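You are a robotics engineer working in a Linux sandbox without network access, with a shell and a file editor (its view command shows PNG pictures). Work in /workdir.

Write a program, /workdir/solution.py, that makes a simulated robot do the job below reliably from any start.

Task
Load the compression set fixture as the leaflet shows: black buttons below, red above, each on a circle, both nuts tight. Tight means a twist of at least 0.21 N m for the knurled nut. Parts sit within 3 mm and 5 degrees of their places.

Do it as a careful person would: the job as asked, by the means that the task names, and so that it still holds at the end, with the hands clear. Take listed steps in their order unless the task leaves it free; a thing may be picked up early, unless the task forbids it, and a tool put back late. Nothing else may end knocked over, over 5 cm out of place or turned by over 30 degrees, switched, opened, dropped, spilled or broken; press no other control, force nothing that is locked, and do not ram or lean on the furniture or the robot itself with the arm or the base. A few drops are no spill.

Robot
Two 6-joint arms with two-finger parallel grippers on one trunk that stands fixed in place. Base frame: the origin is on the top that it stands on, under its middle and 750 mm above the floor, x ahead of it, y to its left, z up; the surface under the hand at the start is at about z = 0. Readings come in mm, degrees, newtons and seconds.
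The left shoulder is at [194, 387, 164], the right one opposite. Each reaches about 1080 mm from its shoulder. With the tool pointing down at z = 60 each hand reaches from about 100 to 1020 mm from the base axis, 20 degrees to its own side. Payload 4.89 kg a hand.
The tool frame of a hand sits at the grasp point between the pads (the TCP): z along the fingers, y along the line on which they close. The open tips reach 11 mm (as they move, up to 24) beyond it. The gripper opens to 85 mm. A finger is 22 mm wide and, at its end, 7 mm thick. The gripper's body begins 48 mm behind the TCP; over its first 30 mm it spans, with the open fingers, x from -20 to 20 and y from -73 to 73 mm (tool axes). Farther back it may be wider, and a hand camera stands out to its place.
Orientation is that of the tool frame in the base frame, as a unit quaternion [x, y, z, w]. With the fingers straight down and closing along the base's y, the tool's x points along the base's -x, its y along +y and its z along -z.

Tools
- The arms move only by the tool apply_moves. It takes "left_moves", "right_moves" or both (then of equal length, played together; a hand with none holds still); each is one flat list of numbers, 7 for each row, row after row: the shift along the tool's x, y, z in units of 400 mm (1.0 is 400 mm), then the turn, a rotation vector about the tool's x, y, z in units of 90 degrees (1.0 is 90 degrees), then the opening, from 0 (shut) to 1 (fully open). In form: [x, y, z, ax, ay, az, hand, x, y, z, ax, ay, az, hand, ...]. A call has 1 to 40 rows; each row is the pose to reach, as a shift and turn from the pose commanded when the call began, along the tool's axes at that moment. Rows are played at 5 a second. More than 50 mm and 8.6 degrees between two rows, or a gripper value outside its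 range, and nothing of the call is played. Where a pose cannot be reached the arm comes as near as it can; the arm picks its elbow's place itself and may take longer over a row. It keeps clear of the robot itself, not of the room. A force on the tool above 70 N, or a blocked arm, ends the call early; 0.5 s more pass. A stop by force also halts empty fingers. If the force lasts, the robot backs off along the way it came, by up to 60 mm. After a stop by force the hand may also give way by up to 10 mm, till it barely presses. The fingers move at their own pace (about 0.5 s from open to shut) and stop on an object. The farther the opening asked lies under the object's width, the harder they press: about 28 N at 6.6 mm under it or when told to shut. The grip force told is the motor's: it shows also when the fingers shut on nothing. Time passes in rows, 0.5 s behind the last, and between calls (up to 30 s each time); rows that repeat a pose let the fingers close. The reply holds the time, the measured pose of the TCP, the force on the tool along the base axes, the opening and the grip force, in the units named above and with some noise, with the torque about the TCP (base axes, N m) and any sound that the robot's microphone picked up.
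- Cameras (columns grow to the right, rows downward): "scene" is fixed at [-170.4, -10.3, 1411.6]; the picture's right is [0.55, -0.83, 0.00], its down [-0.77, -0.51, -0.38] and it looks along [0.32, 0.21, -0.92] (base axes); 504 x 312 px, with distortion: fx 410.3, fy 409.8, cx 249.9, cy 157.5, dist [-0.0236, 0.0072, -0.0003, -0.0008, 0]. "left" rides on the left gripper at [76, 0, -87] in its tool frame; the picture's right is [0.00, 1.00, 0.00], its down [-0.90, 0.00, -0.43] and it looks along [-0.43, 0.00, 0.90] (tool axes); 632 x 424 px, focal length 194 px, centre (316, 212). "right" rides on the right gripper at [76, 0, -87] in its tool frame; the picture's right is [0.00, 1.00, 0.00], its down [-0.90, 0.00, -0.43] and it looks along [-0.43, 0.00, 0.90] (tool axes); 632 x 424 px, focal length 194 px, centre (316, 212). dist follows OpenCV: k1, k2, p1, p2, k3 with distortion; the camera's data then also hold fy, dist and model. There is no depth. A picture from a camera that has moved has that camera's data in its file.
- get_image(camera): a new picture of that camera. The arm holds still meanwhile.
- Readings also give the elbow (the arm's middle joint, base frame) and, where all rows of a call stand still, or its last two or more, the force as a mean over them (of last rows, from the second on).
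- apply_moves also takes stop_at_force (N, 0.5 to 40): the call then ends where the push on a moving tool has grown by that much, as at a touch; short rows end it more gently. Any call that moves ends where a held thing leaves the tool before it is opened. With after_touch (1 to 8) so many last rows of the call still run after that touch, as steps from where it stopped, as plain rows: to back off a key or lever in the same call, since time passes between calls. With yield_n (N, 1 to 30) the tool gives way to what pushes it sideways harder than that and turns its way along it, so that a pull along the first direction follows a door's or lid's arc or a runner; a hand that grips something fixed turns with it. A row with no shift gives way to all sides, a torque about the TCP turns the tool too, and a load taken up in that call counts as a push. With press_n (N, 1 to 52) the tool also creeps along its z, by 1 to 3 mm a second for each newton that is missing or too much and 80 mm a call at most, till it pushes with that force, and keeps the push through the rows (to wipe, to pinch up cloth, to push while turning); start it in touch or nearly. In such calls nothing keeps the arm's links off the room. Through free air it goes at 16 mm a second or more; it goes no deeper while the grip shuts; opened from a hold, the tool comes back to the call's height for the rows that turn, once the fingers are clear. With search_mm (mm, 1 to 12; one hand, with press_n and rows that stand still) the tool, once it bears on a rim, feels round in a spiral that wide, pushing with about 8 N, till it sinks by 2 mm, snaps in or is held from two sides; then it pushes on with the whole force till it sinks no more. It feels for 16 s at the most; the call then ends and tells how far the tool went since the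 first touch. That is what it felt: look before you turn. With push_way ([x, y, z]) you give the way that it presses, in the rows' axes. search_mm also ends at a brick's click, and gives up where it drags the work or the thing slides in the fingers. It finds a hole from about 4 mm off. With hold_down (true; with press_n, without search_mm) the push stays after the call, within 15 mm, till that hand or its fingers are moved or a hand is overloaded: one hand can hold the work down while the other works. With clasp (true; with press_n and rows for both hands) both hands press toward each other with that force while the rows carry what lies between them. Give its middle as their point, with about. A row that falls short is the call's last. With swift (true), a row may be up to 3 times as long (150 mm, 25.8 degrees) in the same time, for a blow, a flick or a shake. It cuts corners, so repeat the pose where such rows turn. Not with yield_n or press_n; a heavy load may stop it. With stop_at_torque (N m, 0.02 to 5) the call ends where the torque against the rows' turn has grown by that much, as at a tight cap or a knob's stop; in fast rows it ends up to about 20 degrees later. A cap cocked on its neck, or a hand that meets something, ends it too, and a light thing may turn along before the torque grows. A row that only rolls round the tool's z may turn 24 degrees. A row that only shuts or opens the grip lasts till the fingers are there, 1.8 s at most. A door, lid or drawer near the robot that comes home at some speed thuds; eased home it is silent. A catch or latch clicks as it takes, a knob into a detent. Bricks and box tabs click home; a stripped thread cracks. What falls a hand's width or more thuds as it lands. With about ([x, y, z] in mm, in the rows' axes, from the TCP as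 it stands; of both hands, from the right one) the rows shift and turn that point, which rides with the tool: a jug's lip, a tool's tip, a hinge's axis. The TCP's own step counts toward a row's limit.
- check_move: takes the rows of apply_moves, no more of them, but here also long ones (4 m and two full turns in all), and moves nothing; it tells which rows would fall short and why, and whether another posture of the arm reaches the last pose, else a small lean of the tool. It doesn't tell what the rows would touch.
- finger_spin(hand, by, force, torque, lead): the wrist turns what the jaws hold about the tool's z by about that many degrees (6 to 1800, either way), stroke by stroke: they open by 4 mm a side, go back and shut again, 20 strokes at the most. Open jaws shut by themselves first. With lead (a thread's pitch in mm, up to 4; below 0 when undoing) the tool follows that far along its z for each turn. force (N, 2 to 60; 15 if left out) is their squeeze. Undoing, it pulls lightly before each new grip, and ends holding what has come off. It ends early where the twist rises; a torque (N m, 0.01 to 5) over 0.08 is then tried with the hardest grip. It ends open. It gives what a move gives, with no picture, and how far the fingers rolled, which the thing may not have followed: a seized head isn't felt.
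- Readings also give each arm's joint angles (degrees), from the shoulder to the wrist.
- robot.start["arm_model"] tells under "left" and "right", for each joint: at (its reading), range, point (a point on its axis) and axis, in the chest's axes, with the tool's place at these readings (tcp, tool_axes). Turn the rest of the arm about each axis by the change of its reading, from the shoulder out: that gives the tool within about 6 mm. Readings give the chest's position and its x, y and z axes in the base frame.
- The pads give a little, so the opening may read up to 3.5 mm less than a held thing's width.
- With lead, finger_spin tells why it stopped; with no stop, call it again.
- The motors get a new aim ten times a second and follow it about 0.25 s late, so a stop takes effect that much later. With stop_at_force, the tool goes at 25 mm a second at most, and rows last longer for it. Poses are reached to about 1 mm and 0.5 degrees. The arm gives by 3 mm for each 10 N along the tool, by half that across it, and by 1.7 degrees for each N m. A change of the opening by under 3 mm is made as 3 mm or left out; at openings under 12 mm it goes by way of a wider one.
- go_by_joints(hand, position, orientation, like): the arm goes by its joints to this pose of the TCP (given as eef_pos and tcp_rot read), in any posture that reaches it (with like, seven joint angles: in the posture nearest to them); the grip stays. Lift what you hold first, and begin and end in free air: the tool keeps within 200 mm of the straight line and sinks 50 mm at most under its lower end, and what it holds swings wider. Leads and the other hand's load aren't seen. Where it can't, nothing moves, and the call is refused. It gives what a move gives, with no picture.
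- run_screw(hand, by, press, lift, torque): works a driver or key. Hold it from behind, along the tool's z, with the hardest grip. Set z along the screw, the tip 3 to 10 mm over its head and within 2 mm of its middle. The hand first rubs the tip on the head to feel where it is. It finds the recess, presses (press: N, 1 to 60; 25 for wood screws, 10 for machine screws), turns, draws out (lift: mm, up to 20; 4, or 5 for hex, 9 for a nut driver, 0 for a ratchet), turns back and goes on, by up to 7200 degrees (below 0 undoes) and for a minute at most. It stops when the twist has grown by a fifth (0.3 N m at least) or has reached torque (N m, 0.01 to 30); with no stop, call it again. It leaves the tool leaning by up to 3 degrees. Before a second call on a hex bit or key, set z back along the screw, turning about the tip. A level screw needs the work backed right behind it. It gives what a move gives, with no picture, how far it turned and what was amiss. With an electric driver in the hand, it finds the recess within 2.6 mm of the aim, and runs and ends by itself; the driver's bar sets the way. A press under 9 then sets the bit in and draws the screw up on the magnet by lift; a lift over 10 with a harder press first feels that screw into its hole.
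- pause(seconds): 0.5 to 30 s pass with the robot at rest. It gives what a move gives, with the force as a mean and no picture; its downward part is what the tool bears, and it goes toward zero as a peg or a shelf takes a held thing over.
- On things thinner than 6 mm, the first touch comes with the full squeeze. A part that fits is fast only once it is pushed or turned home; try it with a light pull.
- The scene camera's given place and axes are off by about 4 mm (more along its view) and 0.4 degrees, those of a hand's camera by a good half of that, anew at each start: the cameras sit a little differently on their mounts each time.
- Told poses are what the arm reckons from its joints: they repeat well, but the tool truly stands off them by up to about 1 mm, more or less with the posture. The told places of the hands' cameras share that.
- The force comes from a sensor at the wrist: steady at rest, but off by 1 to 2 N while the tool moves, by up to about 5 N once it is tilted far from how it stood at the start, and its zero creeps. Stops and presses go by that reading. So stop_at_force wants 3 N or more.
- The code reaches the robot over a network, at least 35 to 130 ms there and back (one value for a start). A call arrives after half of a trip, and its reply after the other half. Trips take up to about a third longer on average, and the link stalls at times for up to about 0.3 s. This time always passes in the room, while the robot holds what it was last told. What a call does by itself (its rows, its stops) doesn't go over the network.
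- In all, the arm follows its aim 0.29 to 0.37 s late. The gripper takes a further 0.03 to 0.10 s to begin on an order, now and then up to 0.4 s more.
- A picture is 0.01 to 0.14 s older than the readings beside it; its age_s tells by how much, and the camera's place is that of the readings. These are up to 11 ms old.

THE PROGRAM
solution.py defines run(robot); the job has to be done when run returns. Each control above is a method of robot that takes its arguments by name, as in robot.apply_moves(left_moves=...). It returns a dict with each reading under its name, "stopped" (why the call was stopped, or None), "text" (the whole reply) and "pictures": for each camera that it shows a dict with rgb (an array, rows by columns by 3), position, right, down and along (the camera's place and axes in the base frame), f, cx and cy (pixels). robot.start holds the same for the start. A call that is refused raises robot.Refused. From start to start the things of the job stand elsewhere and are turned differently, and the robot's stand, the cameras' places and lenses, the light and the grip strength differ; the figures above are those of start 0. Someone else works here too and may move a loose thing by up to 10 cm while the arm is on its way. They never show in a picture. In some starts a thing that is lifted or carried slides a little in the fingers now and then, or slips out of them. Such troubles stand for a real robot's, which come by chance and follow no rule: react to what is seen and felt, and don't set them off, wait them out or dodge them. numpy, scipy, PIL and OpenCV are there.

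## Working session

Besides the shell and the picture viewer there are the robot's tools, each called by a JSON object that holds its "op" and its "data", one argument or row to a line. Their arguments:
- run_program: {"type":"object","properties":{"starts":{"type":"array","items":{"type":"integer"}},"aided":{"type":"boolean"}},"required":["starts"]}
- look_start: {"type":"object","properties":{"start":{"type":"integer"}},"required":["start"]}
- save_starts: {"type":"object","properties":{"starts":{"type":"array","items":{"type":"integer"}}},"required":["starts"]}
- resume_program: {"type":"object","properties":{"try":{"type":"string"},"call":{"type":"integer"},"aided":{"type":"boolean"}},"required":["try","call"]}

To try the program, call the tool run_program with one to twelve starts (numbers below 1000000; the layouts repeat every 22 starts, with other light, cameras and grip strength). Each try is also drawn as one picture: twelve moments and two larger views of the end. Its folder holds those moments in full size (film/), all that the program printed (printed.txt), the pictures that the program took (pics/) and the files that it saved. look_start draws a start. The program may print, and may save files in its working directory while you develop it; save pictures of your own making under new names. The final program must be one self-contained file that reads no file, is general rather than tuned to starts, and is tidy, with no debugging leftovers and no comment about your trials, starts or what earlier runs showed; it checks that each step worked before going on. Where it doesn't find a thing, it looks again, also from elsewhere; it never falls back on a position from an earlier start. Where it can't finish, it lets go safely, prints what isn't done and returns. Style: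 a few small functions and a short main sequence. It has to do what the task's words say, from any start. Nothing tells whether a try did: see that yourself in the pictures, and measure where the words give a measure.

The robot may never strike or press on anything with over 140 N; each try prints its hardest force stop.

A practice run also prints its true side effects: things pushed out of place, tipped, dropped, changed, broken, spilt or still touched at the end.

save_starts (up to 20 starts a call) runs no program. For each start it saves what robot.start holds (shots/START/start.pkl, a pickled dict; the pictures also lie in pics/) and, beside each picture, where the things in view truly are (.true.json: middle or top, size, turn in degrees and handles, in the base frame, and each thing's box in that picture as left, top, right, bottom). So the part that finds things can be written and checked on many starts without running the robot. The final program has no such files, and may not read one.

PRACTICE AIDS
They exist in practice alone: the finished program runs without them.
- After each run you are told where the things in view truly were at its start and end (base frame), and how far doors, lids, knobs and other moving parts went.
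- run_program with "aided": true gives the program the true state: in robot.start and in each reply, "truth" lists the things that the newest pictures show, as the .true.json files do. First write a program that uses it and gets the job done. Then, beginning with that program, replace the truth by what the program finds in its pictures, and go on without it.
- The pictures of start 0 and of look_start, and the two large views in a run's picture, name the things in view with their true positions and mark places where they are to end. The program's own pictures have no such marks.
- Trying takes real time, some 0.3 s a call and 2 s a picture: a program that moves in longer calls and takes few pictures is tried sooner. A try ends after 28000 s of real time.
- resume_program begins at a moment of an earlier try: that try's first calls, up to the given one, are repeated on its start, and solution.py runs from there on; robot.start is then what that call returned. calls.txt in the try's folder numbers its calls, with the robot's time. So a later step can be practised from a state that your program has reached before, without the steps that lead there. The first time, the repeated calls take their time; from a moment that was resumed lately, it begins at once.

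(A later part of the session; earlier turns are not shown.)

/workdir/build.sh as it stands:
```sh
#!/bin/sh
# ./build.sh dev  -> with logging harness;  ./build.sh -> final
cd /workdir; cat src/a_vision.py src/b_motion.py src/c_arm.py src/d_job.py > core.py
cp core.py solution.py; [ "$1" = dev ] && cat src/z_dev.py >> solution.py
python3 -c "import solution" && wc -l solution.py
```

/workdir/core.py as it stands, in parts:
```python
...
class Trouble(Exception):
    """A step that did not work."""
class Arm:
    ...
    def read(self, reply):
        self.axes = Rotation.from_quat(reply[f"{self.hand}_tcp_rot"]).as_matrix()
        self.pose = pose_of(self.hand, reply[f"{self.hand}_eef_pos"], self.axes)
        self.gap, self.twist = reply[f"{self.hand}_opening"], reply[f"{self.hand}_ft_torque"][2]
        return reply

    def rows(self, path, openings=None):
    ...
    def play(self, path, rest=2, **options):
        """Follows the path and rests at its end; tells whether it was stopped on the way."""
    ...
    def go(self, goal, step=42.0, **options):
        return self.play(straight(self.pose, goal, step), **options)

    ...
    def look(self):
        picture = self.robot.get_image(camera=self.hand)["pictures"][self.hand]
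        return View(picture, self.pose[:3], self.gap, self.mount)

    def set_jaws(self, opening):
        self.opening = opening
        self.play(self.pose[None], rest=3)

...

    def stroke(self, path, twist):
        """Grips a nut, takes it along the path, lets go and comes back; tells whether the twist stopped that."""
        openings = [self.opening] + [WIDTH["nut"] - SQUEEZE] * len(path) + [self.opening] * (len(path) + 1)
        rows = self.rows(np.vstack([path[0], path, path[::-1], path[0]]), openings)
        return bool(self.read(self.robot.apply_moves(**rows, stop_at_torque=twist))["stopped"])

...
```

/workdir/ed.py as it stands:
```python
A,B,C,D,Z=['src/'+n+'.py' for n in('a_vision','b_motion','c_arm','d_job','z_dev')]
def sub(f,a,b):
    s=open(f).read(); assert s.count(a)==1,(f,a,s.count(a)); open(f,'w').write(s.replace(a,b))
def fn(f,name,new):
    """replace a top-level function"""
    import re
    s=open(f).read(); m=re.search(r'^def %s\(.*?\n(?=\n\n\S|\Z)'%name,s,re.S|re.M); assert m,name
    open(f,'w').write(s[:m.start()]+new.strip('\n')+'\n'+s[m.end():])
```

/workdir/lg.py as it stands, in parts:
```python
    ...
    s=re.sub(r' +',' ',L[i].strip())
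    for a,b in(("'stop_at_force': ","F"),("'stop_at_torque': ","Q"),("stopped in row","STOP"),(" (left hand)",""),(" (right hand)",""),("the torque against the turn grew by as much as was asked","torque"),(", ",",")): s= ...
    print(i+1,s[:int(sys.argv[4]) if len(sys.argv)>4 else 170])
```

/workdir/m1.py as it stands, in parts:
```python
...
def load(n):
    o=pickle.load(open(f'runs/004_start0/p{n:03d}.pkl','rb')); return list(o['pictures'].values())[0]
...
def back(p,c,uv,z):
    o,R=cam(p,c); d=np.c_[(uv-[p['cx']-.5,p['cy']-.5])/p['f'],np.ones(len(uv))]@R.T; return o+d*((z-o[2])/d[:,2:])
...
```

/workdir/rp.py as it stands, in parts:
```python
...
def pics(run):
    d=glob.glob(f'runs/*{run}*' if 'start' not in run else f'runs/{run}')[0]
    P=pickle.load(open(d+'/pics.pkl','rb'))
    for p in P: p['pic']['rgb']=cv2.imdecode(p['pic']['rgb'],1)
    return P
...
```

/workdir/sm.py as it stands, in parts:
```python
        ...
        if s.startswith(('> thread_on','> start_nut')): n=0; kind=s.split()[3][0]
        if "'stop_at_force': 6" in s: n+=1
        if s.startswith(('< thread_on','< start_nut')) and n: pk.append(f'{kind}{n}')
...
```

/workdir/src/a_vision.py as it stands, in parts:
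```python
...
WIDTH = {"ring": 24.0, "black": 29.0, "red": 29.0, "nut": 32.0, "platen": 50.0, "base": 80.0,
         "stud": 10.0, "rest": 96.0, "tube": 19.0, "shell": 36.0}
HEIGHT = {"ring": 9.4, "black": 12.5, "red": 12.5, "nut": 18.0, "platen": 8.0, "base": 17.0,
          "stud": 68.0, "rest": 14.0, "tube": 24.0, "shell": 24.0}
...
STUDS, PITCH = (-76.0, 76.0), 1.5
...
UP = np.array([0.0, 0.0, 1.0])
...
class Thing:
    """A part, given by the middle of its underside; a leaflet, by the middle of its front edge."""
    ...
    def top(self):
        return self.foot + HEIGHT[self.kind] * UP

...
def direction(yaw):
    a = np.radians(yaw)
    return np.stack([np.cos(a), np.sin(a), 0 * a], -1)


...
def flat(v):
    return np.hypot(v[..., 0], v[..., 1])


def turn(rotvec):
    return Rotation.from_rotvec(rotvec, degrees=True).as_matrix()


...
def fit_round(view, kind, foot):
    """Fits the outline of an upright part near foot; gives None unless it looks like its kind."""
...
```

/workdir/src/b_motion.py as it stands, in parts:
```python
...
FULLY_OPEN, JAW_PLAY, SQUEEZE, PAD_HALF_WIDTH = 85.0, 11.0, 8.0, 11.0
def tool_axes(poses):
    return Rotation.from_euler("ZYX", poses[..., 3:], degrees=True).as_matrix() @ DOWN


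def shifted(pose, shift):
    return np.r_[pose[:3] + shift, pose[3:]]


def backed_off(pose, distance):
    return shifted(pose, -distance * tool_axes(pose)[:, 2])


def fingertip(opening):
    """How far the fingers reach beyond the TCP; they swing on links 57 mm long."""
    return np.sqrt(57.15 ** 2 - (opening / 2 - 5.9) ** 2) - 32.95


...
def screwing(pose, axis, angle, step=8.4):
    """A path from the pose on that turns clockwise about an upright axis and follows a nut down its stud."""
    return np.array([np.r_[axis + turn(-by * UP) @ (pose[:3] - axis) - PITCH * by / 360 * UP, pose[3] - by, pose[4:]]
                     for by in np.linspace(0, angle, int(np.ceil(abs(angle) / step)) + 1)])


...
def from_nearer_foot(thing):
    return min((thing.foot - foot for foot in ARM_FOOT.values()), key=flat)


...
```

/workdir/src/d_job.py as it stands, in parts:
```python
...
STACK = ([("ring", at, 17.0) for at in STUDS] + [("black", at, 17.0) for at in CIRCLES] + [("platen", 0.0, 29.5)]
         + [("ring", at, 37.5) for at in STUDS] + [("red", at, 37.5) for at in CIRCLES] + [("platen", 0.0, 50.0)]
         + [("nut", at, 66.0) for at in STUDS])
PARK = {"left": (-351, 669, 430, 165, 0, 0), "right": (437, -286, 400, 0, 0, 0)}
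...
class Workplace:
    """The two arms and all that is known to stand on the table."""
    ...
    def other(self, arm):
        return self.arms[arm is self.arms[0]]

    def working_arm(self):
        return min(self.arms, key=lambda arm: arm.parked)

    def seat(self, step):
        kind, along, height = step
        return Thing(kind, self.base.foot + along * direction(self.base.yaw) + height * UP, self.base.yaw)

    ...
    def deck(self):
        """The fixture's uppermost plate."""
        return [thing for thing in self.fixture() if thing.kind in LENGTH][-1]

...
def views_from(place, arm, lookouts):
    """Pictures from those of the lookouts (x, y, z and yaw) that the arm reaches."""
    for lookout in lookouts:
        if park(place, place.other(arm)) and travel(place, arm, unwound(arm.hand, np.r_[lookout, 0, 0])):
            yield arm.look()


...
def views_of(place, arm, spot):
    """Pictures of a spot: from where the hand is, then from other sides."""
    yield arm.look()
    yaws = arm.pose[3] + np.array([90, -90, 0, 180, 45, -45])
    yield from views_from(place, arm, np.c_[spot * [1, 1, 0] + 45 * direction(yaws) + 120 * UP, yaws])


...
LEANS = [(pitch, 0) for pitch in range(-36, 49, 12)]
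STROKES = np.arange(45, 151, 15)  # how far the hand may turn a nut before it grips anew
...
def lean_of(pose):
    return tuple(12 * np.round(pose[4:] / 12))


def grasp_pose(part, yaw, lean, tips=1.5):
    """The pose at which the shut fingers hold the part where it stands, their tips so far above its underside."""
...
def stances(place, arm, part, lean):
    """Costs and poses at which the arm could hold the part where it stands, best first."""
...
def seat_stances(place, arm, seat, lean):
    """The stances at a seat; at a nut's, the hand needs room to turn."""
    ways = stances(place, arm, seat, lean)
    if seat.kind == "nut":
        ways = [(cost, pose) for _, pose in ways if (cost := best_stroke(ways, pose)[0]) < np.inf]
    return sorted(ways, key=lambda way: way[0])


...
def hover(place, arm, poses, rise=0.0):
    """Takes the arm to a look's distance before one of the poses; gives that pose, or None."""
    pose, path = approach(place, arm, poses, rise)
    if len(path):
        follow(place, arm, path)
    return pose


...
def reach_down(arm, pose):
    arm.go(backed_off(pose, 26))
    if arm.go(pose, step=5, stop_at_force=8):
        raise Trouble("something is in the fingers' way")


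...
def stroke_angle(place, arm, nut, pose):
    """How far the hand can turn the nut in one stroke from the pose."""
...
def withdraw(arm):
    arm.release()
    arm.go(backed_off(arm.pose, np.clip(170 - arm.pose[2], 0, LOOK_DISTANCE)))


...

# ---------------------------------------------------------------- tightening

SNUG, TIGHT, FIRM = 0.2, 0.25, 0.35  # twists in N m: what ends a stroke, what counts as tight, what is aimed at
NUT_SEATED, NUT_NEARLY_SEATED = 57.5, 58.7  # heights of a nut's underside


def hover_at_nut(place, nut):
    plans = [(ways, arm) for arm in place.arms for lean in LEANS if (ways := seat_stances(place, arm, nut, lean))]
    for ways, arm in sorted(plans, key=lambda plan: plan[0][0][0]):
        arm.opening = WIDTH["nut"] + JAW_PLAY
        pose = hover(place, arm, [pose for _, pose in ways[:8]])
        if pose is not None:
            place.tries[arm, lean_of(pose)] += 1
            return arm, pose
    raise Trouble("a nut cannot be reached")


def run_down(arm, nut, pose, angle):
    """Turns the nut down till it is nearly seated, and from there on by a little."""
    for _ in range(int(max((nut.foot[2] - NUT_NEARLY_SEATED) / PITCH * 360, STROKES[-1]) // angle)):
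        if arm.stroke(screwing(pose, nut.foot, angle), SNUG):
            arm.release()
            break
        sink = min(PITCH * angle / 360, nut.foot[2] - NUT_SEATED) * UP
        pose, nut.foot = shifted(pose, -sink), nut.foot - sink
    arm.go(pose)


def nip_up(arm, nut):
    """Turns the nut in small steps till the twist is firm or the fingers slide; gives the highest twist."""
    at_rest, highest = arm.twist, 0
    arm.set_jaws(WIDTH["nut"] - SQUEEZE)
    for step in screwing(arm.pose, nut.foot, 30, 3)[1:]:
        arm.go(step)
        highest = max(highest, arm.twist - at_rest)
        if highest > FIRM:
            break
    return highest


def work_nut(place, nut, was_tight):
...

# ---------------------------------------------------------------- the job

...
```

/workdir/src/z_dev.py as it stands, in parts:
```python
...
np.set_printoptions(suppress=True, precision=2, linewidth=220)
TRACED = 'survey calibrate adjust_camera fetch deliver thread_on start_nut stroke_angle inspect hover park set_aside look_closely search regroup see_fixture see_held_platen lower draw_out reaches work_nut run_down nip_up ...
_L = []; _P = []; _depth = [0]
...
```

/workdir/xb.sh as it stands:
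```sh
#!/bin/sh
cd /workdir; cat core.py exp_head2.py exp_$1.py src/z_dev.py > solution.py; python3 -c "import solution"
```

```bash
cd /workdir && for r in 018_start45 018_start29; do echo == $r; python3 tn.py $r | tail -14; done; python3 - <<'E'
import pickle
P=pickle.load(open('runs/018_start52/pics.pkl','rb'))
for t in P[-1]['truth'][:20]: print(t)
E
```

```text
== 018_start45
#780 t1202 l+ -1,-1 40,1 -40,-1 -1,-1 40,-0 n71@-119 n68@-64 | Q 4 3 6 2 3 1 2 2 -1 3 3
#805 t1234 l- -1,-1 40,-0 -40,-1 -1,-1 40,-0 n71@-119 n67@-99 | sQ 1 6 5 7 6 2 7 9 -4 7 3
#831 t1269 l+ -0,-1 41,0 -40,-2 -0,-1 41,0 n71@154 n67@-98 | s 0 -2 4 1 4 4 1 -4 2 2 3
#855 t1306 l- -0,-1 41,0 -40,-2 -0,-1 41,0 n71@154 n67@138 | Q 3 11 13 10 11 10 12 8 9 8 6
#880 t1336 l+ 0,0 41,-0 -39,-0 0,0 41,-0 n71@123 n67@138 | Q -1 4 3 3 -1 1 3 2 3 0 2
#905 t1368 l- -0,-1 40,1 -40,-1 -1,-1 40,-0 n71@123 n67@109 | sQ 3 6 5 9 13 16 14 15 17 19 16
#931 t1405 l+ -0,-1 40,1 -40,-1 -1,-1 40,-0 n70@35 n67@109 | s 0 6 6 6 5 7 0 5 6 2 3
#955 t1441 l- -1,0 40,1 -41,1 -1,0 40,1 n70@35 n66@-11 | sssssssQ 1 0 11 6 12 14 6 7 8 9 10
#987 t1508 l+ -1,0 40,1 -43,3 -2,-0 39,1 n69@-18 n66@-11 | s 0 10 9 3 24 11 13 18 8 17 23
#1011 t1548 l- -1,0 41,4 -43,5 -1,-1 40,1 n69@-3 n66@-128 | sssQ 13 15 21 18 15 19 20 19 14 14 19
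#1042 t1593 l+ -1,-1 41,4 -43,4 -2,-2 40,-0 n68@-146 n66@-125 | s 33 34 23 20 27 16 15 9 5 19 39
#1066 t1629 l- -1,0 41,5 -43,5 -1,-1 40,1 n68@-142 n66@-128 | ssQ -8 27
#1087 t1659 l+ -1,-1 41,4 -43,4 -2,-2 40,-1 n68@122 n66@-121 |  17 35 24 20 17 4 -2 13 37 33 19
#1109 t1687 l- -1,-1 40,4 -43,4 -2,-2 40,-1 n68@130 n66@-120 |  23 24 26 22 11 28 14 34
== 018_start29

#451 t717 r- -39,-1 1,-0 40,1 -40,-0 1,0 40,0 n75@-29 n74@-52 | sssssssssss 2 5 4 4 3 3 4 4 5 4 4
#489 t860 r+ -39,-1 1,-0 40,0 -40,-0 1,-0 40,0 n69@156 n74@-52 | ssssssQ 0 7 6 6 2 6 6 4 4 6 6
#520 t945 r- -39,-1 1,-0 40,0 -40,-0 1,-0 40,0 n69@156 n71@-96 | s 1 5 3 4 4 3 3 4 3 5 4
#548 t995 r+ -39,-1 1,-0 40,0 -40,-0 1,-0 40,0 n68@-19 n71@-96 | ssssssss 4 6 7 8 7 8 8 7 9 10 7
#579 t1092 r- -38,0 2,0 40,1 -38,0 1,0 40,1 n68@-19 n67@28 | s 1 4 4 4 5 4 4 3 5 4 4
#607 t1141 r+ -38,0 2,0 40,1 -38,0 1,0 40,1 n67@168 n67@28 | Q 2 4 5 3 4 3 7 6 8 8 7
#632 t1177 r- -38,0 2,0 40,1 -38,0 1,0 40,0 n67@168 n67@-65 | s 7 32 24 31 22 18 19 10 10 -6 18
#660 t1227 r+ -38,0 2,-1 41,1 -38,0 1,0 41,-0 n66@25 n67@-65 | Q -8 19 44
#677 t1249 r- -38,0 1,-0 40,1 -38,0 1,0 42,-1 n66@25 n67@-98 |  2 34 35 33 36 41
#698 t1282 r+ -38,0 1,-0 40,0 -38,0 1,0 42,-1 n66@13 n67@-98 |  -7 27 50
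{'name': 'fixture base', 'centre': [138.0, 192.0, 34.0], 'size': [200.0, 80.0, 68.0], 'yaw': 13.0, 'tilt': 0, 'foot_top_z': [0.0, 68.0]}
{'name': 'set button', 'centre': [138.0, 194.0, 23.0], 'size': [29.0, 29.0, 12.0], 'yaw': -82.0, 'tilt': 0, 'foot_top_z': [17.0, 29.0]}
{'name': 'set button', 'centre': [177.0, 201.0, 23.0], 'size': [29.0, 29.0, 12.0], 'yaw': -40.0, 'tilt': 0, 'foot_top_z': [17.0, 29.0]}
{'name': 'set button', 'centre': [97.0, 185.0, 23.0], 'size': [29.0, 29.0, 12.0], 'yaw': 31.0, 'tilt': 0, 'foot_top_z': [17.0, 30.0]}
{'name': 'spacer ring', 'centre': [212.0, 210.0, 22.0], 'size': [24.0, 24.0, 9.0], 'yaw': 86.0, 'tilt': 0, 'foot_top_z': [17.0, 26.0]}
{'name': 'spacer ring', 'centre': [64.0, 175.0, 42.0], 'size': [24.0, 24.0, 9.0], 'yaw': 27.0, 'tilt': 0, 'foot_top_z': [38.0, 47.0]}
{'name': 'platen', 'centre': [138.0, 192.0, 54.0], 'size': [188.0, 50.0, 8.0], 'yaw': 13.0, 'tilt': 0, 'foot_top_z': [49.0, 58.0]}
{'name': 'set button', 'centre': [178.0, 202.0, 43.0], 'size': [29.0, 29.0, 12.0], 'yaw': 76.0, 'tilt': 0, 'foot_top_z': [37.0, 50.0]}
{'name': 'set button', 'centre': [114.0, 181.0, 44.0], 'size': [29.0, 29.0, 12.0], 'yaw': 70.0, 'tilt': 0, 'foot_top_z': [37.0, 50.0]}
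{'name': 'set button', 'centre': [151.0, 191.0, 43.0], 'size': [29.0, 29.0, 12.0], 'yaw': -94.0, 'tilt': 0, 'foot_top_z': [37.0, 50.0]}
{'name': 'spacer ring', 'centre': [213.0, 210.0, 42.0], 'size': [24.0, 24.0, 9.0], 'yaw': 164.0, 'tilt': 0, 'foot_top_z': [37.0, 46.0]}
{'name': 'spacer ring', 'centre': [64.0, 176.0, 22.0], 'size': [24.0, 24.0, 9.0], 'yaw': -31.0, 'tilt': 0, 'foot_top_z': [17.0, 26.0]}
{'name': 'platen', 'centre': [139.0, 192.0, 33.0], 'size': [188.0, 50.0, 8.0], 'yaw': -167.0, 'tilt': 0, 'foot_top_z': [29.0, 38.0]}
{'name': 'knurled nut', 'centre': [64.0, 175.0, 67.0], 'size': [32.0, 32.0, 18.0], 'yaw': -13.0, 'tilt': 0, 'foot_top_z': [58.0, 76.0]}
{'name': 'knurled nut', 'centre': [212.0, 209.0, 66.0], 'size': [32.0, 32.0, 18.0], 'yaw': -61.0, 'tilt': 0, 'foot_top_z': [57.0, 75.0]}
{'name': 'plate rest', 'centre': [279.0, 429.0, 7.0], 'size': [112.0, 170.0, 14.0], 'yaw': -82.0, 'tilt': 0, 'foot_top_z': [0.0, 14.0]}
```

```bash
cd /workdir && for r in 018_start52 018_start25 018_start29 018_start45; do echo == $r; awk '/> start_nut/{p=1} p{print} /< start_nut/{p=0}' runs/$r/log.txt | grep -v "check" | sed -E "s/ +/ /g; s/'stop_at_force': /F/; s/, 'push_way.*\}/}/; s/stopped in row/STOP/; s/T \[[^]]*\]//" | cut -c1-150; done
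```

```text
== 018_start52
 > start_nut right nut[211.72 210.65 66. ]y-167.3 [211.89 210.49 90.7 162.75 0.06 -0.22]
 > stroke_angle right nut[211.72 210.65 66. ]y-167.3 [211.89 210.49 90.7 162.75 0.06 -0.22] -> 150
 #432 t623 r4 [211.5, 210.0, 104.7] [162.5 -0. -0.2] F [0.0, 1.0, -0.1]  w 30.8 33.8
 #433 t627 r21 {F6} [212.7, 210.8, 90.5] [162.5 -0. -0.2] F [0.2, 1.4, -2.4]  w 30.8 33.9 STOP 17 (right hand): force; the commanded pose now lies on 
 #434 t628 r6 {F6} [212.7, 210.8, 90.5] [162.9 -0. -0.2] F [0.3, 1.2, 1.2]  w 30.8 33.7 STOP 5 (right hand): force; the commanded pose now lies on the
 #435 t633 r21 {'press_n': 4} [211.6, 211.0, 89.8] [13. 0. -0.1] F [-0.1, 0.4, 3.6]  w 30.8 33.5
 #436 t635 r10 {F9} [211.6, 211.0, 89.8] [13.1 0. -0.1] F [0.0, -0.2, -0.4]  w 30.8 33.7 STOP 6 (right hand): force; the commanded pose now lies on th
 < start_nut None
 > start_nut right nut[ 63.97 177.31 66. ]y-167.3 [ 62.58 177.36 93. 177.73 12.16 -0.01]
 > stroke_angle right nut[ 63.97 177.31 66. ]y-167.3 [ 62.58 177.36 93. 177.73 12.16 -0.01] -> 150
 #456 t662 r4 [62.5, 177.5, 107.3] [177.6 12.1 -0.1] F [-0.3, 0.6, 0.0]  w 30.8 34.5
 #457 t666 r21 {F6} [62.1, 177.4, 93.9] [177.7 12.5 0.1] F [0.2, 0.2, 0.7]  w 30.8 34.0 STOP 16 (right hand): force; the commanded pose now lies on th
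 #458 t667 r7 {F6} [62.1, 177.4, 93.9] [177.7 12.5 0.1] F [0.1, 0.2, 0.8]  w 30.8 34.5 STOP 3 (right hand): force; the commanded pose now lies on the 
 #459 t672 r21 {'press_n': 4} [65.7, 177.9, 93.1] [27.6 12.5 0.1] F [-0.9, 0.7, 3.2]  w 30.8 34.5
 #460 t674 r10 {F9} [65.7, 177.9, 93.1] [27.8 12.5 0.1] F [-0.7, 1.2, -0.1]  w 30.8 33.9 STOP 6 (right hand): force; the commanded pose now lies on th
 < start_nut None
== 018_start25
 > start_nut left nut[288.84 268.65 66. ]y89.7 [290.16 271.09 92.8 59.65 11.98 -0.18]
 > stroke_angle left nut[288.84 268.65 66. ]y89.7 [290.16 271.09 92.8 59.65 11.98 -0.18] -> 150
 #408 t670 l4 [289.6, 270.8, 106.7] [59.8 11.8 -0.1] F [-0.7, -0.2, -0.6]  w 31.9 20.2
 #409 t674 l20 {F6} [290.0, 270.9, 92.0] [59.8 11.9 -0. ] F [-0.1, -0.1, -2.8]  w 31.9 20.1 STOP 16 (left hand): force; the commanded pose now lies on
 #410 t676 l6 {F6} [289.9, 270.9, 91.9] [59.8 11.9 -0.3] F [-1.1, -0.6, 0.6]  w 31.9 20.4 STOP 5 (left hand): force; the commanded pose now lies on th
 #411 t681 l21 {'press_n': 4} [288.8, 266.5, 91.3] [-90.6 12.2 -0.3] F [-0.8, -0.1, 4.0]  w 31.9 19.8
 #412 t682 l10 {F9} [288.8, 266.5, 91.3] [-90.4 12.3 -0.3] F [0.0, 0.2, 0.4]  w 31.9 20.2 STOP 6 (left hand): force; the commanded pose now lies on th
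 < start_nut None
 > start_nut left nut[289.57 420.72 66. ]y89.4 [293.19 426.76 93.4 59.44 35.93 0.1 ]
 > stroke_angle left nut[289.57 420.72 66. ]y89.4 [293.19 426.76 93.4 59.44 35.93 0.1 ] -> 150
 #436 t715 l4 [293.0, 427.1, 107.9] [59.4 36. -0. ] F [-0.8, -0.9, -0.7]  w 31.5 21.0
 #437 t719 l21 {F6} [293.1, 426.7, 94.1] [59.6 35.8 0.3] F [-0.4, -0.3, -3.6]  w 31.5 20.1 STOP 16 (left hand): force; the commanded pose now lies on 
 #438 t720 l7 {F6} [293.4, 427.1, 94.1] [59.4 36. 0.2] F [-1.0, -1.2, 0.6]  w 31.5 20.1 STOP 4 (left hand): force; the commanded pose now lies on the 
 #439 t726 l21 {'press_n': 4} [289.2, 413.8, 93.1] [-90.6 36.3 -0. ] F [0.2, 1.4, 0.3]  w 31.5 20.3
 #440 t727 l10 {F9} [289.2, 413.8, 93.1] [-90.7 36.1 -0.1] F [-0.3, 0.9, -0.6]  w 31.5 20.2 STOP 5 (left hand): force; the commanded pose now lies on 
 < start_nut None
== 018_start29
 > start_nut left nut[374.71 434.03 66. ]y205.2 [374.69 434.32 91.2 115.21 0.05 0.25]
 > stroke_angle left nut[374.71 434.03 66. ]y205.2 [374.69 434.32 91.2 115.21 0.05 0.25] -> 150
 #413 t646 l4 [374.9, 433.3, 105.3] [115.1 0.3 0.2] F [-0.3, 0.1, -0.4]  w 31.1 29.8 head pan, tilt: [27.3, 61.2]
 #414 t650 l21 {F6} [375.2, 434.5, 91.2] [115.1 0.3 0.2] F [-0.2, 0.4, -2.2]  w 31.1 30.4 head pan, tilt: [27.3, 61.2] STOP 16 (left hand): force; the
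 #415 t652 l7 {F6} [375.2, 434.5, 91.2] [115.5 0.1 0.2] F [-0.4, 0.5, 1.3]  w 31.1 30.2 head pan, tilt: [27.3, 61.2] STOP 5 (left hand): force; the co
 #416 t657 l21 {'press_n': 4} [374.9, 434.3, 90.5] [-34.4 0.1 -0. ] F [-0.9, -0.2, 4.0]  w 31.1 29.6 head pan, tilt: [27.3, 61.2]
 #417 t658 l10 {F9} [374.9, 434.3, 90.6] [-34.4 0.1 -0. ] F [-0.5, 0.0, 0.2]  w 31.1 29.6 head pan, tilt: [27.3, 61.2] STOP 6 (left hand): force; the 
 < start_nut None
 > start_nut right nut[237.22 369.45 66. ]y205.5 [237.22 369.3 91.8 190.47 0.13 -0.32]
 > stroke_angle right nut[237.22 369.45 66. ]y205.5 [237.22 369.3 91.8 190.47 0.13 -0.32] -> 150
 #440 t693 r4 [237.3, 369.5, 106.2] [-169.4 0. -0.5] F [0.0, 0.2, -0.4]  w 31.7 30.1 head pan, tilt: [27.3, 61.2]
 #441 t697 r21 {F6} [237.3, 369.1, 92.8] [-169.4 0. -0.5] F [-0.5, -0.9, 0.7]  w 31.7 30.4 head pan, tilt: [27.3, 61.2] STOP 16 (right hand): force; t
 #442 t699 r8 {F6} [237.2, 369.1, 92.7] [-169.4 0.4 -0.5] F [0.0, 0.7, 0.7]  w 31.7 29.8 head pan, tilt: [27.3, 61.2] STOP 7 (right hand): force; the 
 #443 t704 r21 {'press_n': 4} [237.7, 369.6, 92.0] [40.4 0.1 -0.5] F [2.0, 1.6, 4.4]  w 31.7 30.0 head pan, tilt: [27.3, 61.2]
 #444 t706 r10 {F9} [237.7, 369.6, 92.0] [40.2 0.1 -0.6] F [0.4, 0.8, 0.1]  w 31.7 30.5 head pan, tilt: [27.3, 61.2] STOP 8 (right hand): force; the c
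 < start_nut None
== 018_start45
 > start_nut left nut[234.81 295.61 66. ]y109.3 [236.57 294.84 93.2 -25.69 11.56 -0.15]
 > stroke_angle left nut[234.81 295.61 66. ]y109.3 [236.57 294.84 93.2 -25.69 11.56 -0.15] -> 105
 #590 t783 l4 [236.4, 295.0, 107.6] [-25.7 11.6 -0.3] F [1.0, -0.2, -1.0]  w 31.3 32.1
 #591 t787 l21 {F6} [236.4, 294.3, 93.2] [-25.7 11.4 0.1] F [0.3, -0.9, -1.0]  w 31.3 32.1 STOP 17 (left hand): force; the commanded pose now lies on 
 #592 t788 l7 {F6} [236.4, 294.3, 93.2] [-25.7 11.4 0.1] F [0.0, -0.8, 0.1]  w 31.3 33.0 STOP 4 (left hand): force; the commanded pose now lies on the
 #593 t792 l16 {'press_n': 4} [233.8, 294.1, 92.5] [-130.8 11.3 0.1] F [0.7, 0.1, 3.1]  w 31.3 32.0
 #594 t794 l10 {F9} [233.8, 294.2, 92.5] [-130.8 11.2 0.1] F [0.6, -0.4, -0.9]  w 31.3 32.1 STOP 7 (left hand): force; the commanded pose now lies on 
 < start_nut None
 > start_nut left nut[184.27 439.1 66. ]y109.3 [190.81 441.38 92.8 19.34 36.17 0.03]
 > stroke_angle left nut[184.27 439.1 66. ]y109.3 [190.81 441.38 92.8 19.34 36.17 0.03]
 < stroke_angle 45
 #616 t817 l4 [190.9, 441.5, 106.8] [19.1 36.1 0.1] F [1.0, -0.3, -0.5]  w 32.0 32.2
 #617 t820 l21 {F6} [190.8, 440.6, 96.0] [19. 36.3 -0.2] F [0.6, -0.7, 1.1]  w 31.3 30.7 STOP 14 (left hand): force; the commanded pose now lies on th
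 #618 t821 l10 {F6} [190.8, 440.6, 96.0] [19.2 36.3 -0.3] F [0.7, -0.8, 0.9]  w 31.3 30.3 STOP 3 (left hand): force; the commanded pose now lies on th
 #619 t824 l9 {'press_n': 4} [190.5, 436.7, 95.4] [-25.5 36.9 0.1] F [-3.6, 3.6, 4.4]  w 31.3 30.4
 #620 t826 l10 {F9} [190.3, 436.8, 95.5] [-25.7 36.4 -0.1] F [0.4, 0.8, -1.1]  w 31.3 30.2 STOP 5 (left hand): force; the commanded pose now lies on t
 < start_nut None
```

```bash
cd /workdir
cat > exp_head2.py <<'E'


def rebuild(robot):
    place = Workplace(robot); place.loaded = list(STACK); place.furniture = []
    for arm in place.arms:
        arm.parked = np.abs(arm.pose[:3] - PARK[arm.hand][:3]).max() < 10
    arm = place.working_arm(); arm.opening = 43
    arm.look(); arm.set_jaws(43); T = robot.truth; b = [t for t in T if t['name'] == 'fixture base'][0]
    place.base = Thing("base", np.r_[b['centre'][:2], 0.0], b['yaw'])
    nuts = [place.seat(s) for s in STACK[-2:]]
    for n in nuts: n.foot[2] = 58.0
    look6(place)
    snap(place, 'start', False)
    return place, nuts


def look6(place):
    arm = place.working_arm(); robot = arm.robot
    for view in views_of(place, arm, place.deck().top):
        if sum('button' in t['name'] and flat(np.array(t['centre']) - place.base.foot) < 70 for t in robot.truth) == 6 and sum('nut' in t['name'] for t in robot.truth) == 2: return


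def snap(place, label='', look=True):
    T = place.arms[0].robot.truth; b = [x for x in T if x['name'] == 'fixture base']
    if not b: return print(label, 'base unseen')
    c = np.array(b[0]['centre']); R = turn(b[0]['yaw'] * UP).T; o = []
    for x in T:
        q = R @ (np.array(x['centre']) - c); k = x['name'].split()[-1][0]
        if k in 'bn' and x is not b[0] and abs(q[0]) < 100 and abs(q[1]) < 40: o.append((k, x['centre'][2] > 33, round(q[0]), f"{q[0]:.0f},{q[1]:.0f}@{x['yaw']:.0f}" if k == 'b' else f"n{x['centre'][2]:.0f}@{x['yaw']:.0f}"))
    print(f"t{place.arms[0].robot.t:.0f}", ' '.join(x[3] for x in sorted(o)), label)


def wait(place, n=2, s=30):
    for _ in range(n):
        place.arms[0].robot.pause(seconds=s); snap(place, 'pause')


def at_nut(place, nut):
    arm, pose = hover_at_nut(place, nut); place.tries.clear()
    pose = grasp_pose(nut, pose[3], lean_of(pose), tips=5)
    reach_down(arm, pose)
    return arm, pose


def touch(arm, xy, z):
    pose = np.r_[xy, z + 24.0, arm.pose[3:]]
    arm.go(np.r_[arm.pose[:2], 112, arm.pose[3:]]); arm.go(np.r_[xy, 112, arm.pose[3:]]); arm.go(shifted(pose, 4 * UP))
    o = []
    for _ in range(2):
        arm.go(shifted(pose, -4 * UP), step=1, stop_at_force=5); o.append(round(arm.pose[2] - 24, 1))
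    return o
E
cat > exp_c.py <<'E'


def run(robot):
    place, (minus, plus) = rebuild(robot)
    arm, pose = hover_at_nut(place, plus); place.tries.clear(); arm.set_jaws(0)
    for along, z in ((76, 76), (40, 58), (0, 58), (-40, 58), (-76, 76)):
        print(along, touch(arm, place.seat(("nut", along, 0)).foot[:2], z))
    arm.go(shifted(arm.pose, 40 * UP)); arm.set_jaws(43)
    for nut, by in ((minus, 48), (plus, 30), (minus, 54), (plus, 30)):
        arm, pose = at_nut(place, nut); arm.set_jaws(24); w = [arm.gap]
        arm.play(screwing(arm.pose, nut.foot, by - 9)); T = [arm.twist]
        for step in screwing(arm.pose, nut.foot, 9, 3)[1:]:
            arm.go(step); T.append(arm.twist); w.append(arm.gap)
        snap(place, f'turn {by} {T} {w}')
        robot.pause(seconds=12); snap(place, 'hold')
        withdraw(arm)
E
./build.sh dev && ./xb.sh c
```

```text
1282 solution.py
```

{"op": "resume_program", "data": {
  "try": "018_start52",
  "call": 610,
  "aided": true
}}

```text
start 52: the program ran to its end; ended at 1263 s after 102 calls; force stops 0; side effects: none; picture: runs/021_start52/film.png
truly, at the start (base frame, mm): fixture base middle [138.0, 194.0, 34.0], turned 13.0 degrees; set button middle [448.0, 186.0, 6.0], turned -99.0 degrees; set button middle [235.0, 65.0, 6.0], turned -131.0 degrees; set button middle [114.0, 88.0, 6.0], turned 92.0 degrees; spacer ring middle [425.0, 261.0, 5.0], turned 73.0 degrees; spacer ring middle [147.0, 31.0, 5.0], turned 85.0 degrees; platen middle [205.0, 420.0, 18.0], turned -82.0 degrees; set button middle [311.0, 61.0, 6.0], turned 136.0 degrees; set button middle [583.0, 12.0, 6.0], turned 131.0 degrees; set button middle [224.0, -41.0, 6.0], turned -80.0 degrees; spacer ring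 middle [451.0, 9.0, 5.0], turned 121.0 degrees; spacer ring middle [352.0, 240.0, 5.0], turned 76.0 degrees; platen middle [300.0, 433.0, 18.0], turned -82.0 degrees; knurled nut middle [409.0, 419.0, 9.0], turned 30.0 degrees; knurled nut middle [348.0, 143.0, 9.0], turned 75.0 degrees; leaflet middle [611.0, 268.0, 133.0], turned -90.0 degrees
truly, at the end (base frame, mm): fixture base middle [138.0, 193.0, 34.0], turned 13.0 degrees; platen middle [138.0, 193.0, 54.0], turned 13.0 degrees; platen middle [138.0, 193.0, 33.0], turned -167.0 degrees; knurled nut middle [64.0, 176.0, 67.0], turned -72.0 degrees; knurled nut middle [212.0, 210.0, 67.0], turned 13.0 degrees; plate rest middle [279.0, 429.0, 7.0], turned -82.0 degrees; outer shell middle [240.0, -129.0, 12.0], turned -90.0 degrees; leaflet middle [611.0, 268.0, 133.0], turned -90.0 degrees; outer shell middle [240.0, -197.0, 12.0], turned -90.0 degrees
t1095 n67@30 n67@57 start
76 [np.float64(75.8), np.float64(75.8)]
40 [np.float64(57.5), np.float64(57.5)]
0 [np.float64(57.6), np.float64(57.6)]
-40 [np.float64(57.4), np.float64(57.4)]
-76 [np.float64(75.9), np.float64(75.9)]
t1157 n67@-18 n67@57 turn 48 [0.02, 0.05, 0.01, 0.02] [31.3, 31.3, 31.3, 31.3]
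t1169 n67@-18 n67@57 hold
t1186 n67@-18 n67@27 turn 30 [0.01, 0.02, 0.03, 0.05] [32.1, 32.1, 32.1, 32.1]
t1199 n67@-18 n67@27 hold
t1217 n67@-72 n67@27 turn 54 [0.04, 0.02, 0.09, 0.1] [32.1, 32.1, 32.1, 32.1]
t1230 n67@-72 n67@27 hold
t1247 n67@-72 n67@13 turn 30 [0.1, 0.11, 0.02, 0.25] [32.1, 31.6, 31.3, 30.8]
t1260 n67@-72 n67@13 hold
loaded 14 sim 1263s calls 102 pics 8 real 591s
```

```bash
cd /workdir && python3 - <<'E'
import pickle,numpy as np
for r in ('021_start52','018_start52'):
  P=pickle.load(open(f'runs/{r}/pics.pkl','rb'))
  for i,p in list(enumerate(P))[-10:]:
    print(r,i,p['hand'],p['pose'].round(0),[(t['centre'][0],t['centre'][2]) for t in p['truth'] if 'button' in t['name']], sum('nut' in t['name'] for t in p['truth']))
E
sed -n 1,30p runs/021_start52/log.txt | cut -c1-170
```

```text
021_start52 0 right [211. 212. 164. 148.   0.   0.] [] 2
021_start52 1 right [211. 212. 164. 148.   0.   0.] [] 2
021_start52 2 right [114. 154. 119. 238.  -0.   0.] [] 2
021_start52 3 right [162. 231. 121.  57.  -0.   0.] [] 2
021_start52 4 right [100. 217. 119. 147.  -0.   0.] [] 2
021_start52 5 right [176. 169. 121. -32.   0.   0.] [] 2
021_start52 6 right [ 95. 184. 120. 193.  -0.  -0.] [] 2
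021_start52 7 right [128. 237. 120. 103.   0.   0.] [] 2
018_start52 82 right [117. 234. 119. 118.   1.  -0.] [(138.0, 23.0), (177.0, 23.0), (100.0, 23.0), (177.0, 44.0), (100.0, 44.0), (138.0, 44.0)] 2
018_start52 83 right [ 64. 176. 171. 163.  -0.  -0.] [(138.0, 23.0), (177.0, 23.0), (100.0, 23.0), (177.0, 44.0), (100.0, 44.0), (138.0, 44.0)] 2
018_start52 84 right [212. 210. 171. 148.  -0.   0.] [(138.0, 23.0), (177.0, 23.0), (100.0, 23.0), (177.0, 44.0), (100.0, 44.0), (138.0, 44.0)] 2
018_start52 85 right [ 64. 178. 164. 163.   0.   0.] [(138.0, 23.0), (177.0, 23.0), (100.0, 23.0), (177.0, 44.0), (100.0, 44.0), (138.0, 44.0)] 2
018_start52 86 right [212. 211. 168. 147.   0.   0.] [(138.0, 23.0), (177.0, 23.0), (100.0, 23.0), (177.0, 44.0), (100.0, 44.0), (138.0, 44.0)] 2
018_start52 87 right [ 64. 177. 163. 163.  -0.  -0.] [(138.0, 23.0), (177.0, 23.0), (100.0, 23.0), (177.0, 44.0), (100.0, 44.0), (138.0, 44.0)] 2
018_start52 88 right [211. 212. 164. 148.   0.   0.] [(138.0, 23.0), (177.0, 23.0), (100.0, 23.0), (177.0, 44.0), (100.0, 44.0), (138.0, 44.0)] 2
018_start52 89 right [ 64. 176. 162. 163.   0.  -0.] [(138.0, 23.0), (177.0, 23.0), (100.0, 23.0), (177.0, 43.0), (104.0, 44.0), (139.0, 43.0)] 2
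018_start52 90 right [212. 210. 163. 148.  -0.  -0.] [(138.0, 23.0), (177.0, 23.0), (98.0, 23.0), (177.0, 43.0), (108.0, 44.0), (146.0, 43.0)] 2
018_start52 91 right [ 64. 176. 163. 163.   0.   0.] [(138.0, 23.0), (177.0, 23.0), (97.0, 23.0), (178.0, 43.0), (114.0, 44.0), (151.0, 43.0)] 2
#1 pic 0 ([138.0, 193.0, 34.0], 13.0) ([64.0, 176.0, 67.0], 30.0) ([212.0, 210.0, 67.0], 57.0)
#2 t1057 r4  [211.2, 211.6, 164.1] [147.6   0.    0.1] F [-0.9, -0.2, 0.3] T [0.03, -0.15, -0.01] w 42.4 0.0
#3 pic 1 ([138.0, 193.0, 34.0], 13.0) ([64.0, 176.0, 67.0], 30.0) ([212.0, 210.0, 67.0], 57.0)
#5 t1061 r17  [114.2, 154.5, 119.4] [-122.    -0.1    0.1] F [-0.2, 0.8, 0.7] T [-0.1, -0.04, 0.0] w 42.4 0.0
#6 pic 2 ([138.0, 193.0, 34.0], 13.0) ([64.0, 176.0, 67.0], 30.0) ([212.0, 210.0, 67.0], 57.0)
#8 t1065 r16  [141.0, 198.9, 125.0] [133.8   0.2   0.1] F [-0.5, -0.2, 0.0] T [0.02, -0.1, 0.0] w 42.4 0.0
#9 t1069 r15  [161.5, 230.6, 120.7] [57.5 -0.3  0.2] F [-0.5, 0.4, 0.4] T [-0.06, -0.08, 0.0] w 42.4 0.0
#10 pic 3 ([138.0, 193.0, 34.0], 13.0) ([64.0, 176.0, 67.0], 30.0) ([212.0, 210.0, 67.0], 57.0)
#12 t1074 r18  [100.1, 217.3, 119.3] [147.5  -0.2   0.1] F [-0.1, 0.2, 0.6] T [-0.03, -0.03, 0.02] w 42.4 0.0
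#13 pic 4 ([138.0, 193.0, 34.0], 13.0) ([64.0, 176.0, 67.0], 30.0) ([212.0, 210.0, 67.0], 57.0)
#15 t1078 r16  [146.0, 190.5, 125.4] [43.7 -0.1  0.1] F [-0.8, 0.9, 0.2] T [-0.12, -0.12, 0.0] w 42.4 0.2
#16 t1081 r15  [175.7, 169.3, 121.0] [-32.3   0.    0.1] F [-0.4, 0.1, 0.5] T [-0.01, -0.07, 0.0] w 42.4 0.0
#17 pic 5 ([138.0, 193.0, 34.0], 13.0) ([64.0, 176.0, 67.0], 30.0) ([212.0, 210.0, 67.0], 57.0)
#19 t1086 r19  [131.2, 177.9, 124.0] [90.4  0.1 -0.1] F [0.2, 0.5, 0.3] T [-0.05, 0.0, -0.01] w 42.4 0.1
#20 t1091 r19  [94.7, 183.6, 120.2] [-167.5   -0.2   -0.1] F [-0.4, 0.4, 0.5] T [-0.04, -0.07, 0.0] w 42.4 0.0
#21 pic 6 ([138.0, 193.0, 34.0], 13.0) ([64.0, 176.0, 67.0], 30.0) ([212.0, 210.0, 67.0], 57.0)
#23 t1095 r18  [127.5, 237.1, 120.0] [102.9   0.2   0.1] F [-0.4, -0.1, 0.6] T [0.03, -0.07, -0.02] w 42.4 0.0
#24 pic 7 ([138.0, 193.0, 34.0], 13.0) ([64.0, 176.0, 67.0], 30.0) ([212.0, 210.0, 67.0], 57.0)
> hover  right list8
  #26 t1099 r11  [211.5, 209.1, 163.3] [147.6   0.3  -0.2] F [-0.3, 0.5, 0.0] T [-0.06, -0.07, 0.01] w 42.4 0.1
< hover [212.05 210.1   82.97 148.     0.     0.  ]
#27 t1100 r4  [211.5, 209.2, 163.3] [147.6   0.3  -0.2] F [-0.4, 0.6, 0.1] T [-0.09, -0.08, -0.01] w 0.0 28.1
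#28 t1102 r4  [211.7, 209.5, 111.9] [147.6   0.3  -0.2] F [-0.7, 0.5, 1.0] T [-0.06, -0.11, 0.0] w 0.0 28.6
#29 t1103 r3  [212.3, 210.2, 112.1] [147.6   0.3  -0.2] F [-0.4, 0.4, 0.7] T [-0.05, -0.07, 0.0] w 0.0 28.3
#30 t1104 r3  [212.1, 210.1, 104.4] [147.6   0.3  -0.2] F [0.1, 0.7, 0.6] T [-0.09, -0.03, 0.0] w 0.0 27.6
#31 t1106 r11 {'stop_at_force': 5} [212.2, 210.0, 99.8] [147.6   0.3  -0.2] F [-0.5, 0.2, 1.2] T [-0.03, -0.06, 0.0] w 0.0 28.0 stopped in row 7 (right hand): force; the 
#32 t1108 r6 {'stop_at_force': 5} [212.3, 209.9, 99.8] [147.6   0.3  -0.2] F [-0.1, 0.0, 1.4] T [-0.01, -0.07, 0.0] w 0.0 27.9 stopped in row 4 (right hand): force; the c
#33 t1109 r3  [212.2, 209.8, 112.3] [147.6   0.3  -0.2] F [-0.2, 0.5, -0.2] T [-0.06, -0.06, 0.0] w 0.0 27.7
#34 t1110 r3  [176.7, 202.3, 111.5] [147.6   0.3  -0.2] F [-0.2, 0.3, 0.3] T [-0.02, -0.04, 0.0] w 0.0 28.4
#35 t1112 r3  [177.3, 201.2, 86.0] [147.6   0.3  -0.2] F [-0.5, 0.6, 0.7] T [-0.07, -0.09, 0.01] w 0.0 28.4
```

```bash
cd /workdir && cp -r src src_old4
python3 - <<'E'
from ed import *
s=open(D).read()
a=s.index('# ---------------------------------------------------------------- tightening'); b=s.index('# ---------------------------------------------------------------- the job')
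s=s[:a]+'''# ---------------------------------------------------------------- tightening

TIGHT, FIRM = 0.22, 0.35  # twists in N m: what counts as tight, and what is aimed at


def hover_at_nut(place, nut):
    """Brings a hand before a nut on its stud; gives the arm, its pose for a grip and how far it may turn."""
    plans = [(ways, arm) for arm in place.arms for lean in LEANS if (ways := seat_stances(place, arm, nut, lean))]
    for ways, arm in sorted(plans, key=lambda plan: plan[0][0][0]):
        arm.opening = WIDTH["nut"] + JAW_PLAY
        pose = hover(place, arm, [pose for _, pose in ways[:8]])
        if pose is not None:
            place.tries[arm, lean_of(pose)] += 1
            nut.foot = (fit_round(arm.look(), "nut", nut.foot) or nut).foot
            pose = grasp_pose(nut, pose[3], lean_of(pose), tips=5)
            return arm, pose, stroke_angle(place, arm, nut, pose)
    raise Trouble("a nut cannot be reached")


def feel(arm, point, pose):
    """How far above the point the shut fingertips meet something, with the hand turned as in the pose."""
    tip = fingertip(0) * tool_axes(pose)[:, 2] - PAD_HALF_WIDTH * abs(np.sin(np.radians(pose[4]))) * UP
    pose, opening, arm.opening = np.r_[point - tip, pose[3:]], arm.opening, 0
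    arm.go(shifted(pose, 14 * UP))
    touched = [arm.go(shifted(pose, -6 * UP), step=step, stop_at_force=5) for step in (2.5, 1)]
    height = arm.pose[2] - pose[2]
    arm.go(shifted(pose, 20 * UP))
    arm.set_jaws(opening)
    if not touched[-1]:
        raise Trouble("the fingers found nothing to touch")
    return height


def feel_platen(place, arm, pose):
    """Feels the height of the upper platen's middle and comes back before the pose."""
    middle = Thing("nut", place.deck().top)
    over_middle = hover(place, arm, [over for _, over in stances(place, arm, middle, lean_of(pose))[:8]])
    if over_middle is not None:
        height = feel(arm, middle.foot, over_middle)
        if hover(place, arm, [pose]) is not None:
            return height
    place.tries[arm, lean_of(pose)] += 5
    raise Trouble("the upper platen cannot be reached")


def turn_nut(arm, nut, pose, by, stroke):
    reach_down(arm, pose)
    for angle in np.diff(np.r_[0:by:stroke, by]):
        path = screwing(pose, nut.foot, angle)
        arm.stroke(path)
        pose[2] = path[-1, 2]
    arm.go(backed_off(pose, 35))


def run_down(place, nut, gap_left):
    """Turns a nut down till the fingertips feel that it stands gap_left above the platen."""
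    arm, pose, stroke = hover_at_nut(place, nut)
    platen, seated = feel_platen(place, arm, pose), place.deck().top[2]
    for _ in range(9):
        gap = feel(arm, np.r_[nut.foot[:2], seated + HEIGHT["nut"]], pose) - platen
        nut.foot[2] = seated + gap
        if gap < gap_left + 0.08:
            return withdraw(arm)
        by = (0.75 * (gap - gap_left) + 0.05) / PITCH * 360
        turn_nut(arm, nut, grasp_pose(nut, pose[3], lean_of(pose), tips=5), by, stroke)
    raise Trouble("a nut does not run down its thread")


def nip_up(place, nut):
    """Turns a nut on by a little, in steps at which the twist is read, and tells whether it is tight."""
    arm, pose, _ = hover_at_nut(place, nut)
    reach_down(arm, pose)
    at_rest, highest = arm.twist, 0
    arm.set_jaws(WIDTH["nut"] - SQUEEZE)
    for step in screwing(arm.pose, nut.foot, STROKES[0], 3)[1:]:
        arm.go(step)
        highest = max(highest, arm.twist - at_rest)
        if highest > FIRM or highest < TIGHT and pose[3] - step[3] > 29:
            break
    withdraw(arm)
    return highest > TIGHT


def tighten(place):
    """Levels the nuts first and then works them by turns, as buttons creep out from under a slanting platen."""
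    nuts = [place.seat(step) for step in STACK[:-3:-1]]
    for nut, gap_left in zip(nuts, (0.15, 0)):
        persist(place, run_down, nut, gap_left)
    tight = [False]
    for nut in nuts * 7:
        tight.append(persist(place, nip_up, nut))
        if all(tight[-2:]):
            return
    raise Trouble("the nuts do not come tight")


'''+s[b:]
open(D,'w').write(s)
sub(C,'''    def stroke(self, path, twist):
        """Grips a nut, takes it along the path, lets go and comes back; tells whether the twist stopped that."""''','''    def stroke(self, path):
        """Grips a nut, takes it along the path, lets go and comes back."""''')
sub(C,'''        rows = self.rows(np.vstack([path[0], path, path[::-1], path[0]]), openings)
        return bool(self.read(self.robot.apply_moves(**rows, stop_at_torque=twist))["stopped"])''','''        self.read(self.robot.apply_moves(**self.rows(np.vstack([path[0], path, path[::-1], path[0]]), openings)))''')
sub(Z,'work_nut run_down nip_up','feel feel_platen turn_nut run_down nip_up')
E
cat > exp_head2.py <<'E'


def rebuild(robot, lookouts):
    place = Workplace(robot); place.loaded = list(STACK); place.furniture = []
    for arm in place.arms:
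        arm.parked = np.abs(arm.pose[:3] - PARK[arm.hand][:3]).max() < 10
    arm = place.working_arm(); arm.opening = 43
    arm.look(); arm.set_jaws(43); T = robot.truth; b = [t for t in T if t['name'] == 'fixture base'][0]
    place.base = Thing("base", np.r_[b['centre'][:2], 0.0], b['yaw'])
    if direction(place.base.yaw) @ from_nearer_foot(place.base) > 0: place.base.yaw += 180
    if lookouts:
        for view in views_from(place, place.other(arm), lookouts):
            if sum('button' in t['name'] and flat(np.array(t['centre']) - place.base.foot) < 70 for t in robot.truth) == 6: break
    snap(place, 'start')
    return place


def snap(place, label=''):
    T = place.arms[0].robot.truth; b = [x for x in T if x['name'] == 'fixture base']
    if not b: return print(label, 'base unseen')
    c = np.array(b[0]['centre']); R = turn(b[0]['yaw'] * UP).T; o = []
    for x in T:
        q = R @ (np.array(x['centre']) - c); k = x['name'].split()[-1][0]
        if k in 'bn' and x is not b[0] and abs(q[0]) < 100 and abs(q[1]) < 40: o.append((k, x['centre'][2] > 33, round(q[0]), f"{q[0]:.0f},{q[1]:.0f}@{x['yaw']:.0f}" if k == 'b' else f"n{x['centre'][2]:.0f}@{x['yaw']:.0f}"))
    print(f"t{place.arms[0].robot.t:.0f}", ' '.join(x[3] for x in sorted(o)), label)


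_persist = persist
def persist(place, work, *a):
    r = _persist(place, work, *a); snap(place, f'{work.__name__} {a[0].foot.round(1)} {r}'); return r
E
cat > exp_c.py <<'E'


def run(robot):
    place = rebuild(robot, [(290, 330, 110, -130), (300, 360, 110, -125), (260, 380, 110, -115)])
    tighten(place)
    for nut in [place.seat(step) for step in STACK[:-3:-1]]:
        nut.foot[2] = 58; persist(place, nip_up, nut)
E
./build.sh dev && ./xb.sh c
```

```text
1313 solution.py
```

{"op": "resume_program", "data": {
  "try": "018_start52",
  "call": 610,
  "aided": true
}}

```text
start 52: the program ran to its end; ended at 1264 s after 162 calls; force stops 0; side effects: none; picture: runs/022_start52/film.png
truly, at the start (base frame, mm): fixture base middle [138.0, 194.0, 34.0], turned 13.0 degrees; set button middle [448.0, 186.0, 6.0], turned -99.0 degrees; set button middle [235.0, 65.0, 6.0], turned -131.0 degrees; set button middle [114.0, 88.0, 6.0], turned 92.0 degrees; spacer ring middle [425.0, 261.0, 5.0], turned 73.0 degrees; spacer ring middle [147.0, 31.0, 5.0], turned 85.0 degrees; platen middle [205.0, 420.0, 18.0], turned -82.0 degrees; set button middle [311.0, 61.0, 6.0], turned 136.0 degrees; set button middle [583.0, 12.0, 6.0], turned 131.0 degrees; set button middle [224.0, -41.0, 6.0], turned -80.0 degrees; spacer ring middle [451.0, 9.0, 5.0], turned 121.0 degrees; spacer ring middle [352.0, 240.0, 5.0], turned 76.0 degrees; platen middle [300.0, 433.0, 18.0], turned -82.0 degrees; knurled nut middle [409.0, 419.0, 9.0], turned 30.0 degrees; knurled nut middle [348.0, 143.0, 9.0], turned 75.0 degrees; leaflet middle [611.0, 268.0, 133.0], turned -90.0 degrees
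truly, at the end (base frame, mm): fixture base middle [135.0, 192.0, 34.0], turned 12.0 degrees; platen middle [135.0, 192.0, 53.0], turned 12.0 degrees; platen middle [135.0, 192.0, 33.0], turned -168.0 degrees; knurled nut middle [61.0, 176.0, 66.0], turned -113.0 degrees; knurled nut middle [209.0, 209.0, 67.0], turned 21.0 degrees; plate rest middle [279.0, 429.0, 7.0], turned -82.0 degrees; guide pin middle [415.0, -326.0, 50.0], turned -90.0 degrees; outer shell middle [240.0, -129.0, 12.0], turned -90.0 degrees; core pin middle [415.0, -378.0, 26.0], turned -90.0 degrees; inner tube middle [310.0, -129.0, 12.0], turned -90.0 degrees; leaflet middle [599.0, -460.0, 133.0], turned -90.0 degrees; rubber charge middle [380.0, -240.0, 6.0], turned -85.0 degrees; core pin middle [415.0, -430.0, 26.0], turned -90.0 degrees; leaflet middle [611.0, 268.0, 133.0], turned -90.0 degrees; inner tube middle [310.0, -265.0, 12.0], turned -90.0 degrees; pin block middle [415.0, -430.0, 10.0], turned -90.0 degrees
t1076 n67@30 n67@57 start
t1124 n67@-58 n67@57 run_down [ 63.9 175.9  58. ] None
t1154 n67@-58 n67@57 run_down [212.1 210.1  57.9] None
t1182 n66@-90 n67@57 nip_up [ 63.7 178.5  58. ] False
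t1211 n66@-91 n67@24 nip_up [209.5 212.1  57.9] True
t1233 n66@-112 n67@24 nip_up [ 60.7 178.7  58. ] True
t1246 n66@-113 n67@24 nip_up [ 60.4 178.9  58. ] True
t1264 n66@-113 n67@21 nip_up [208.1 210.4  58. ] True
loaded 14 sim 1264s calls 162 pics 10 real 495s
```

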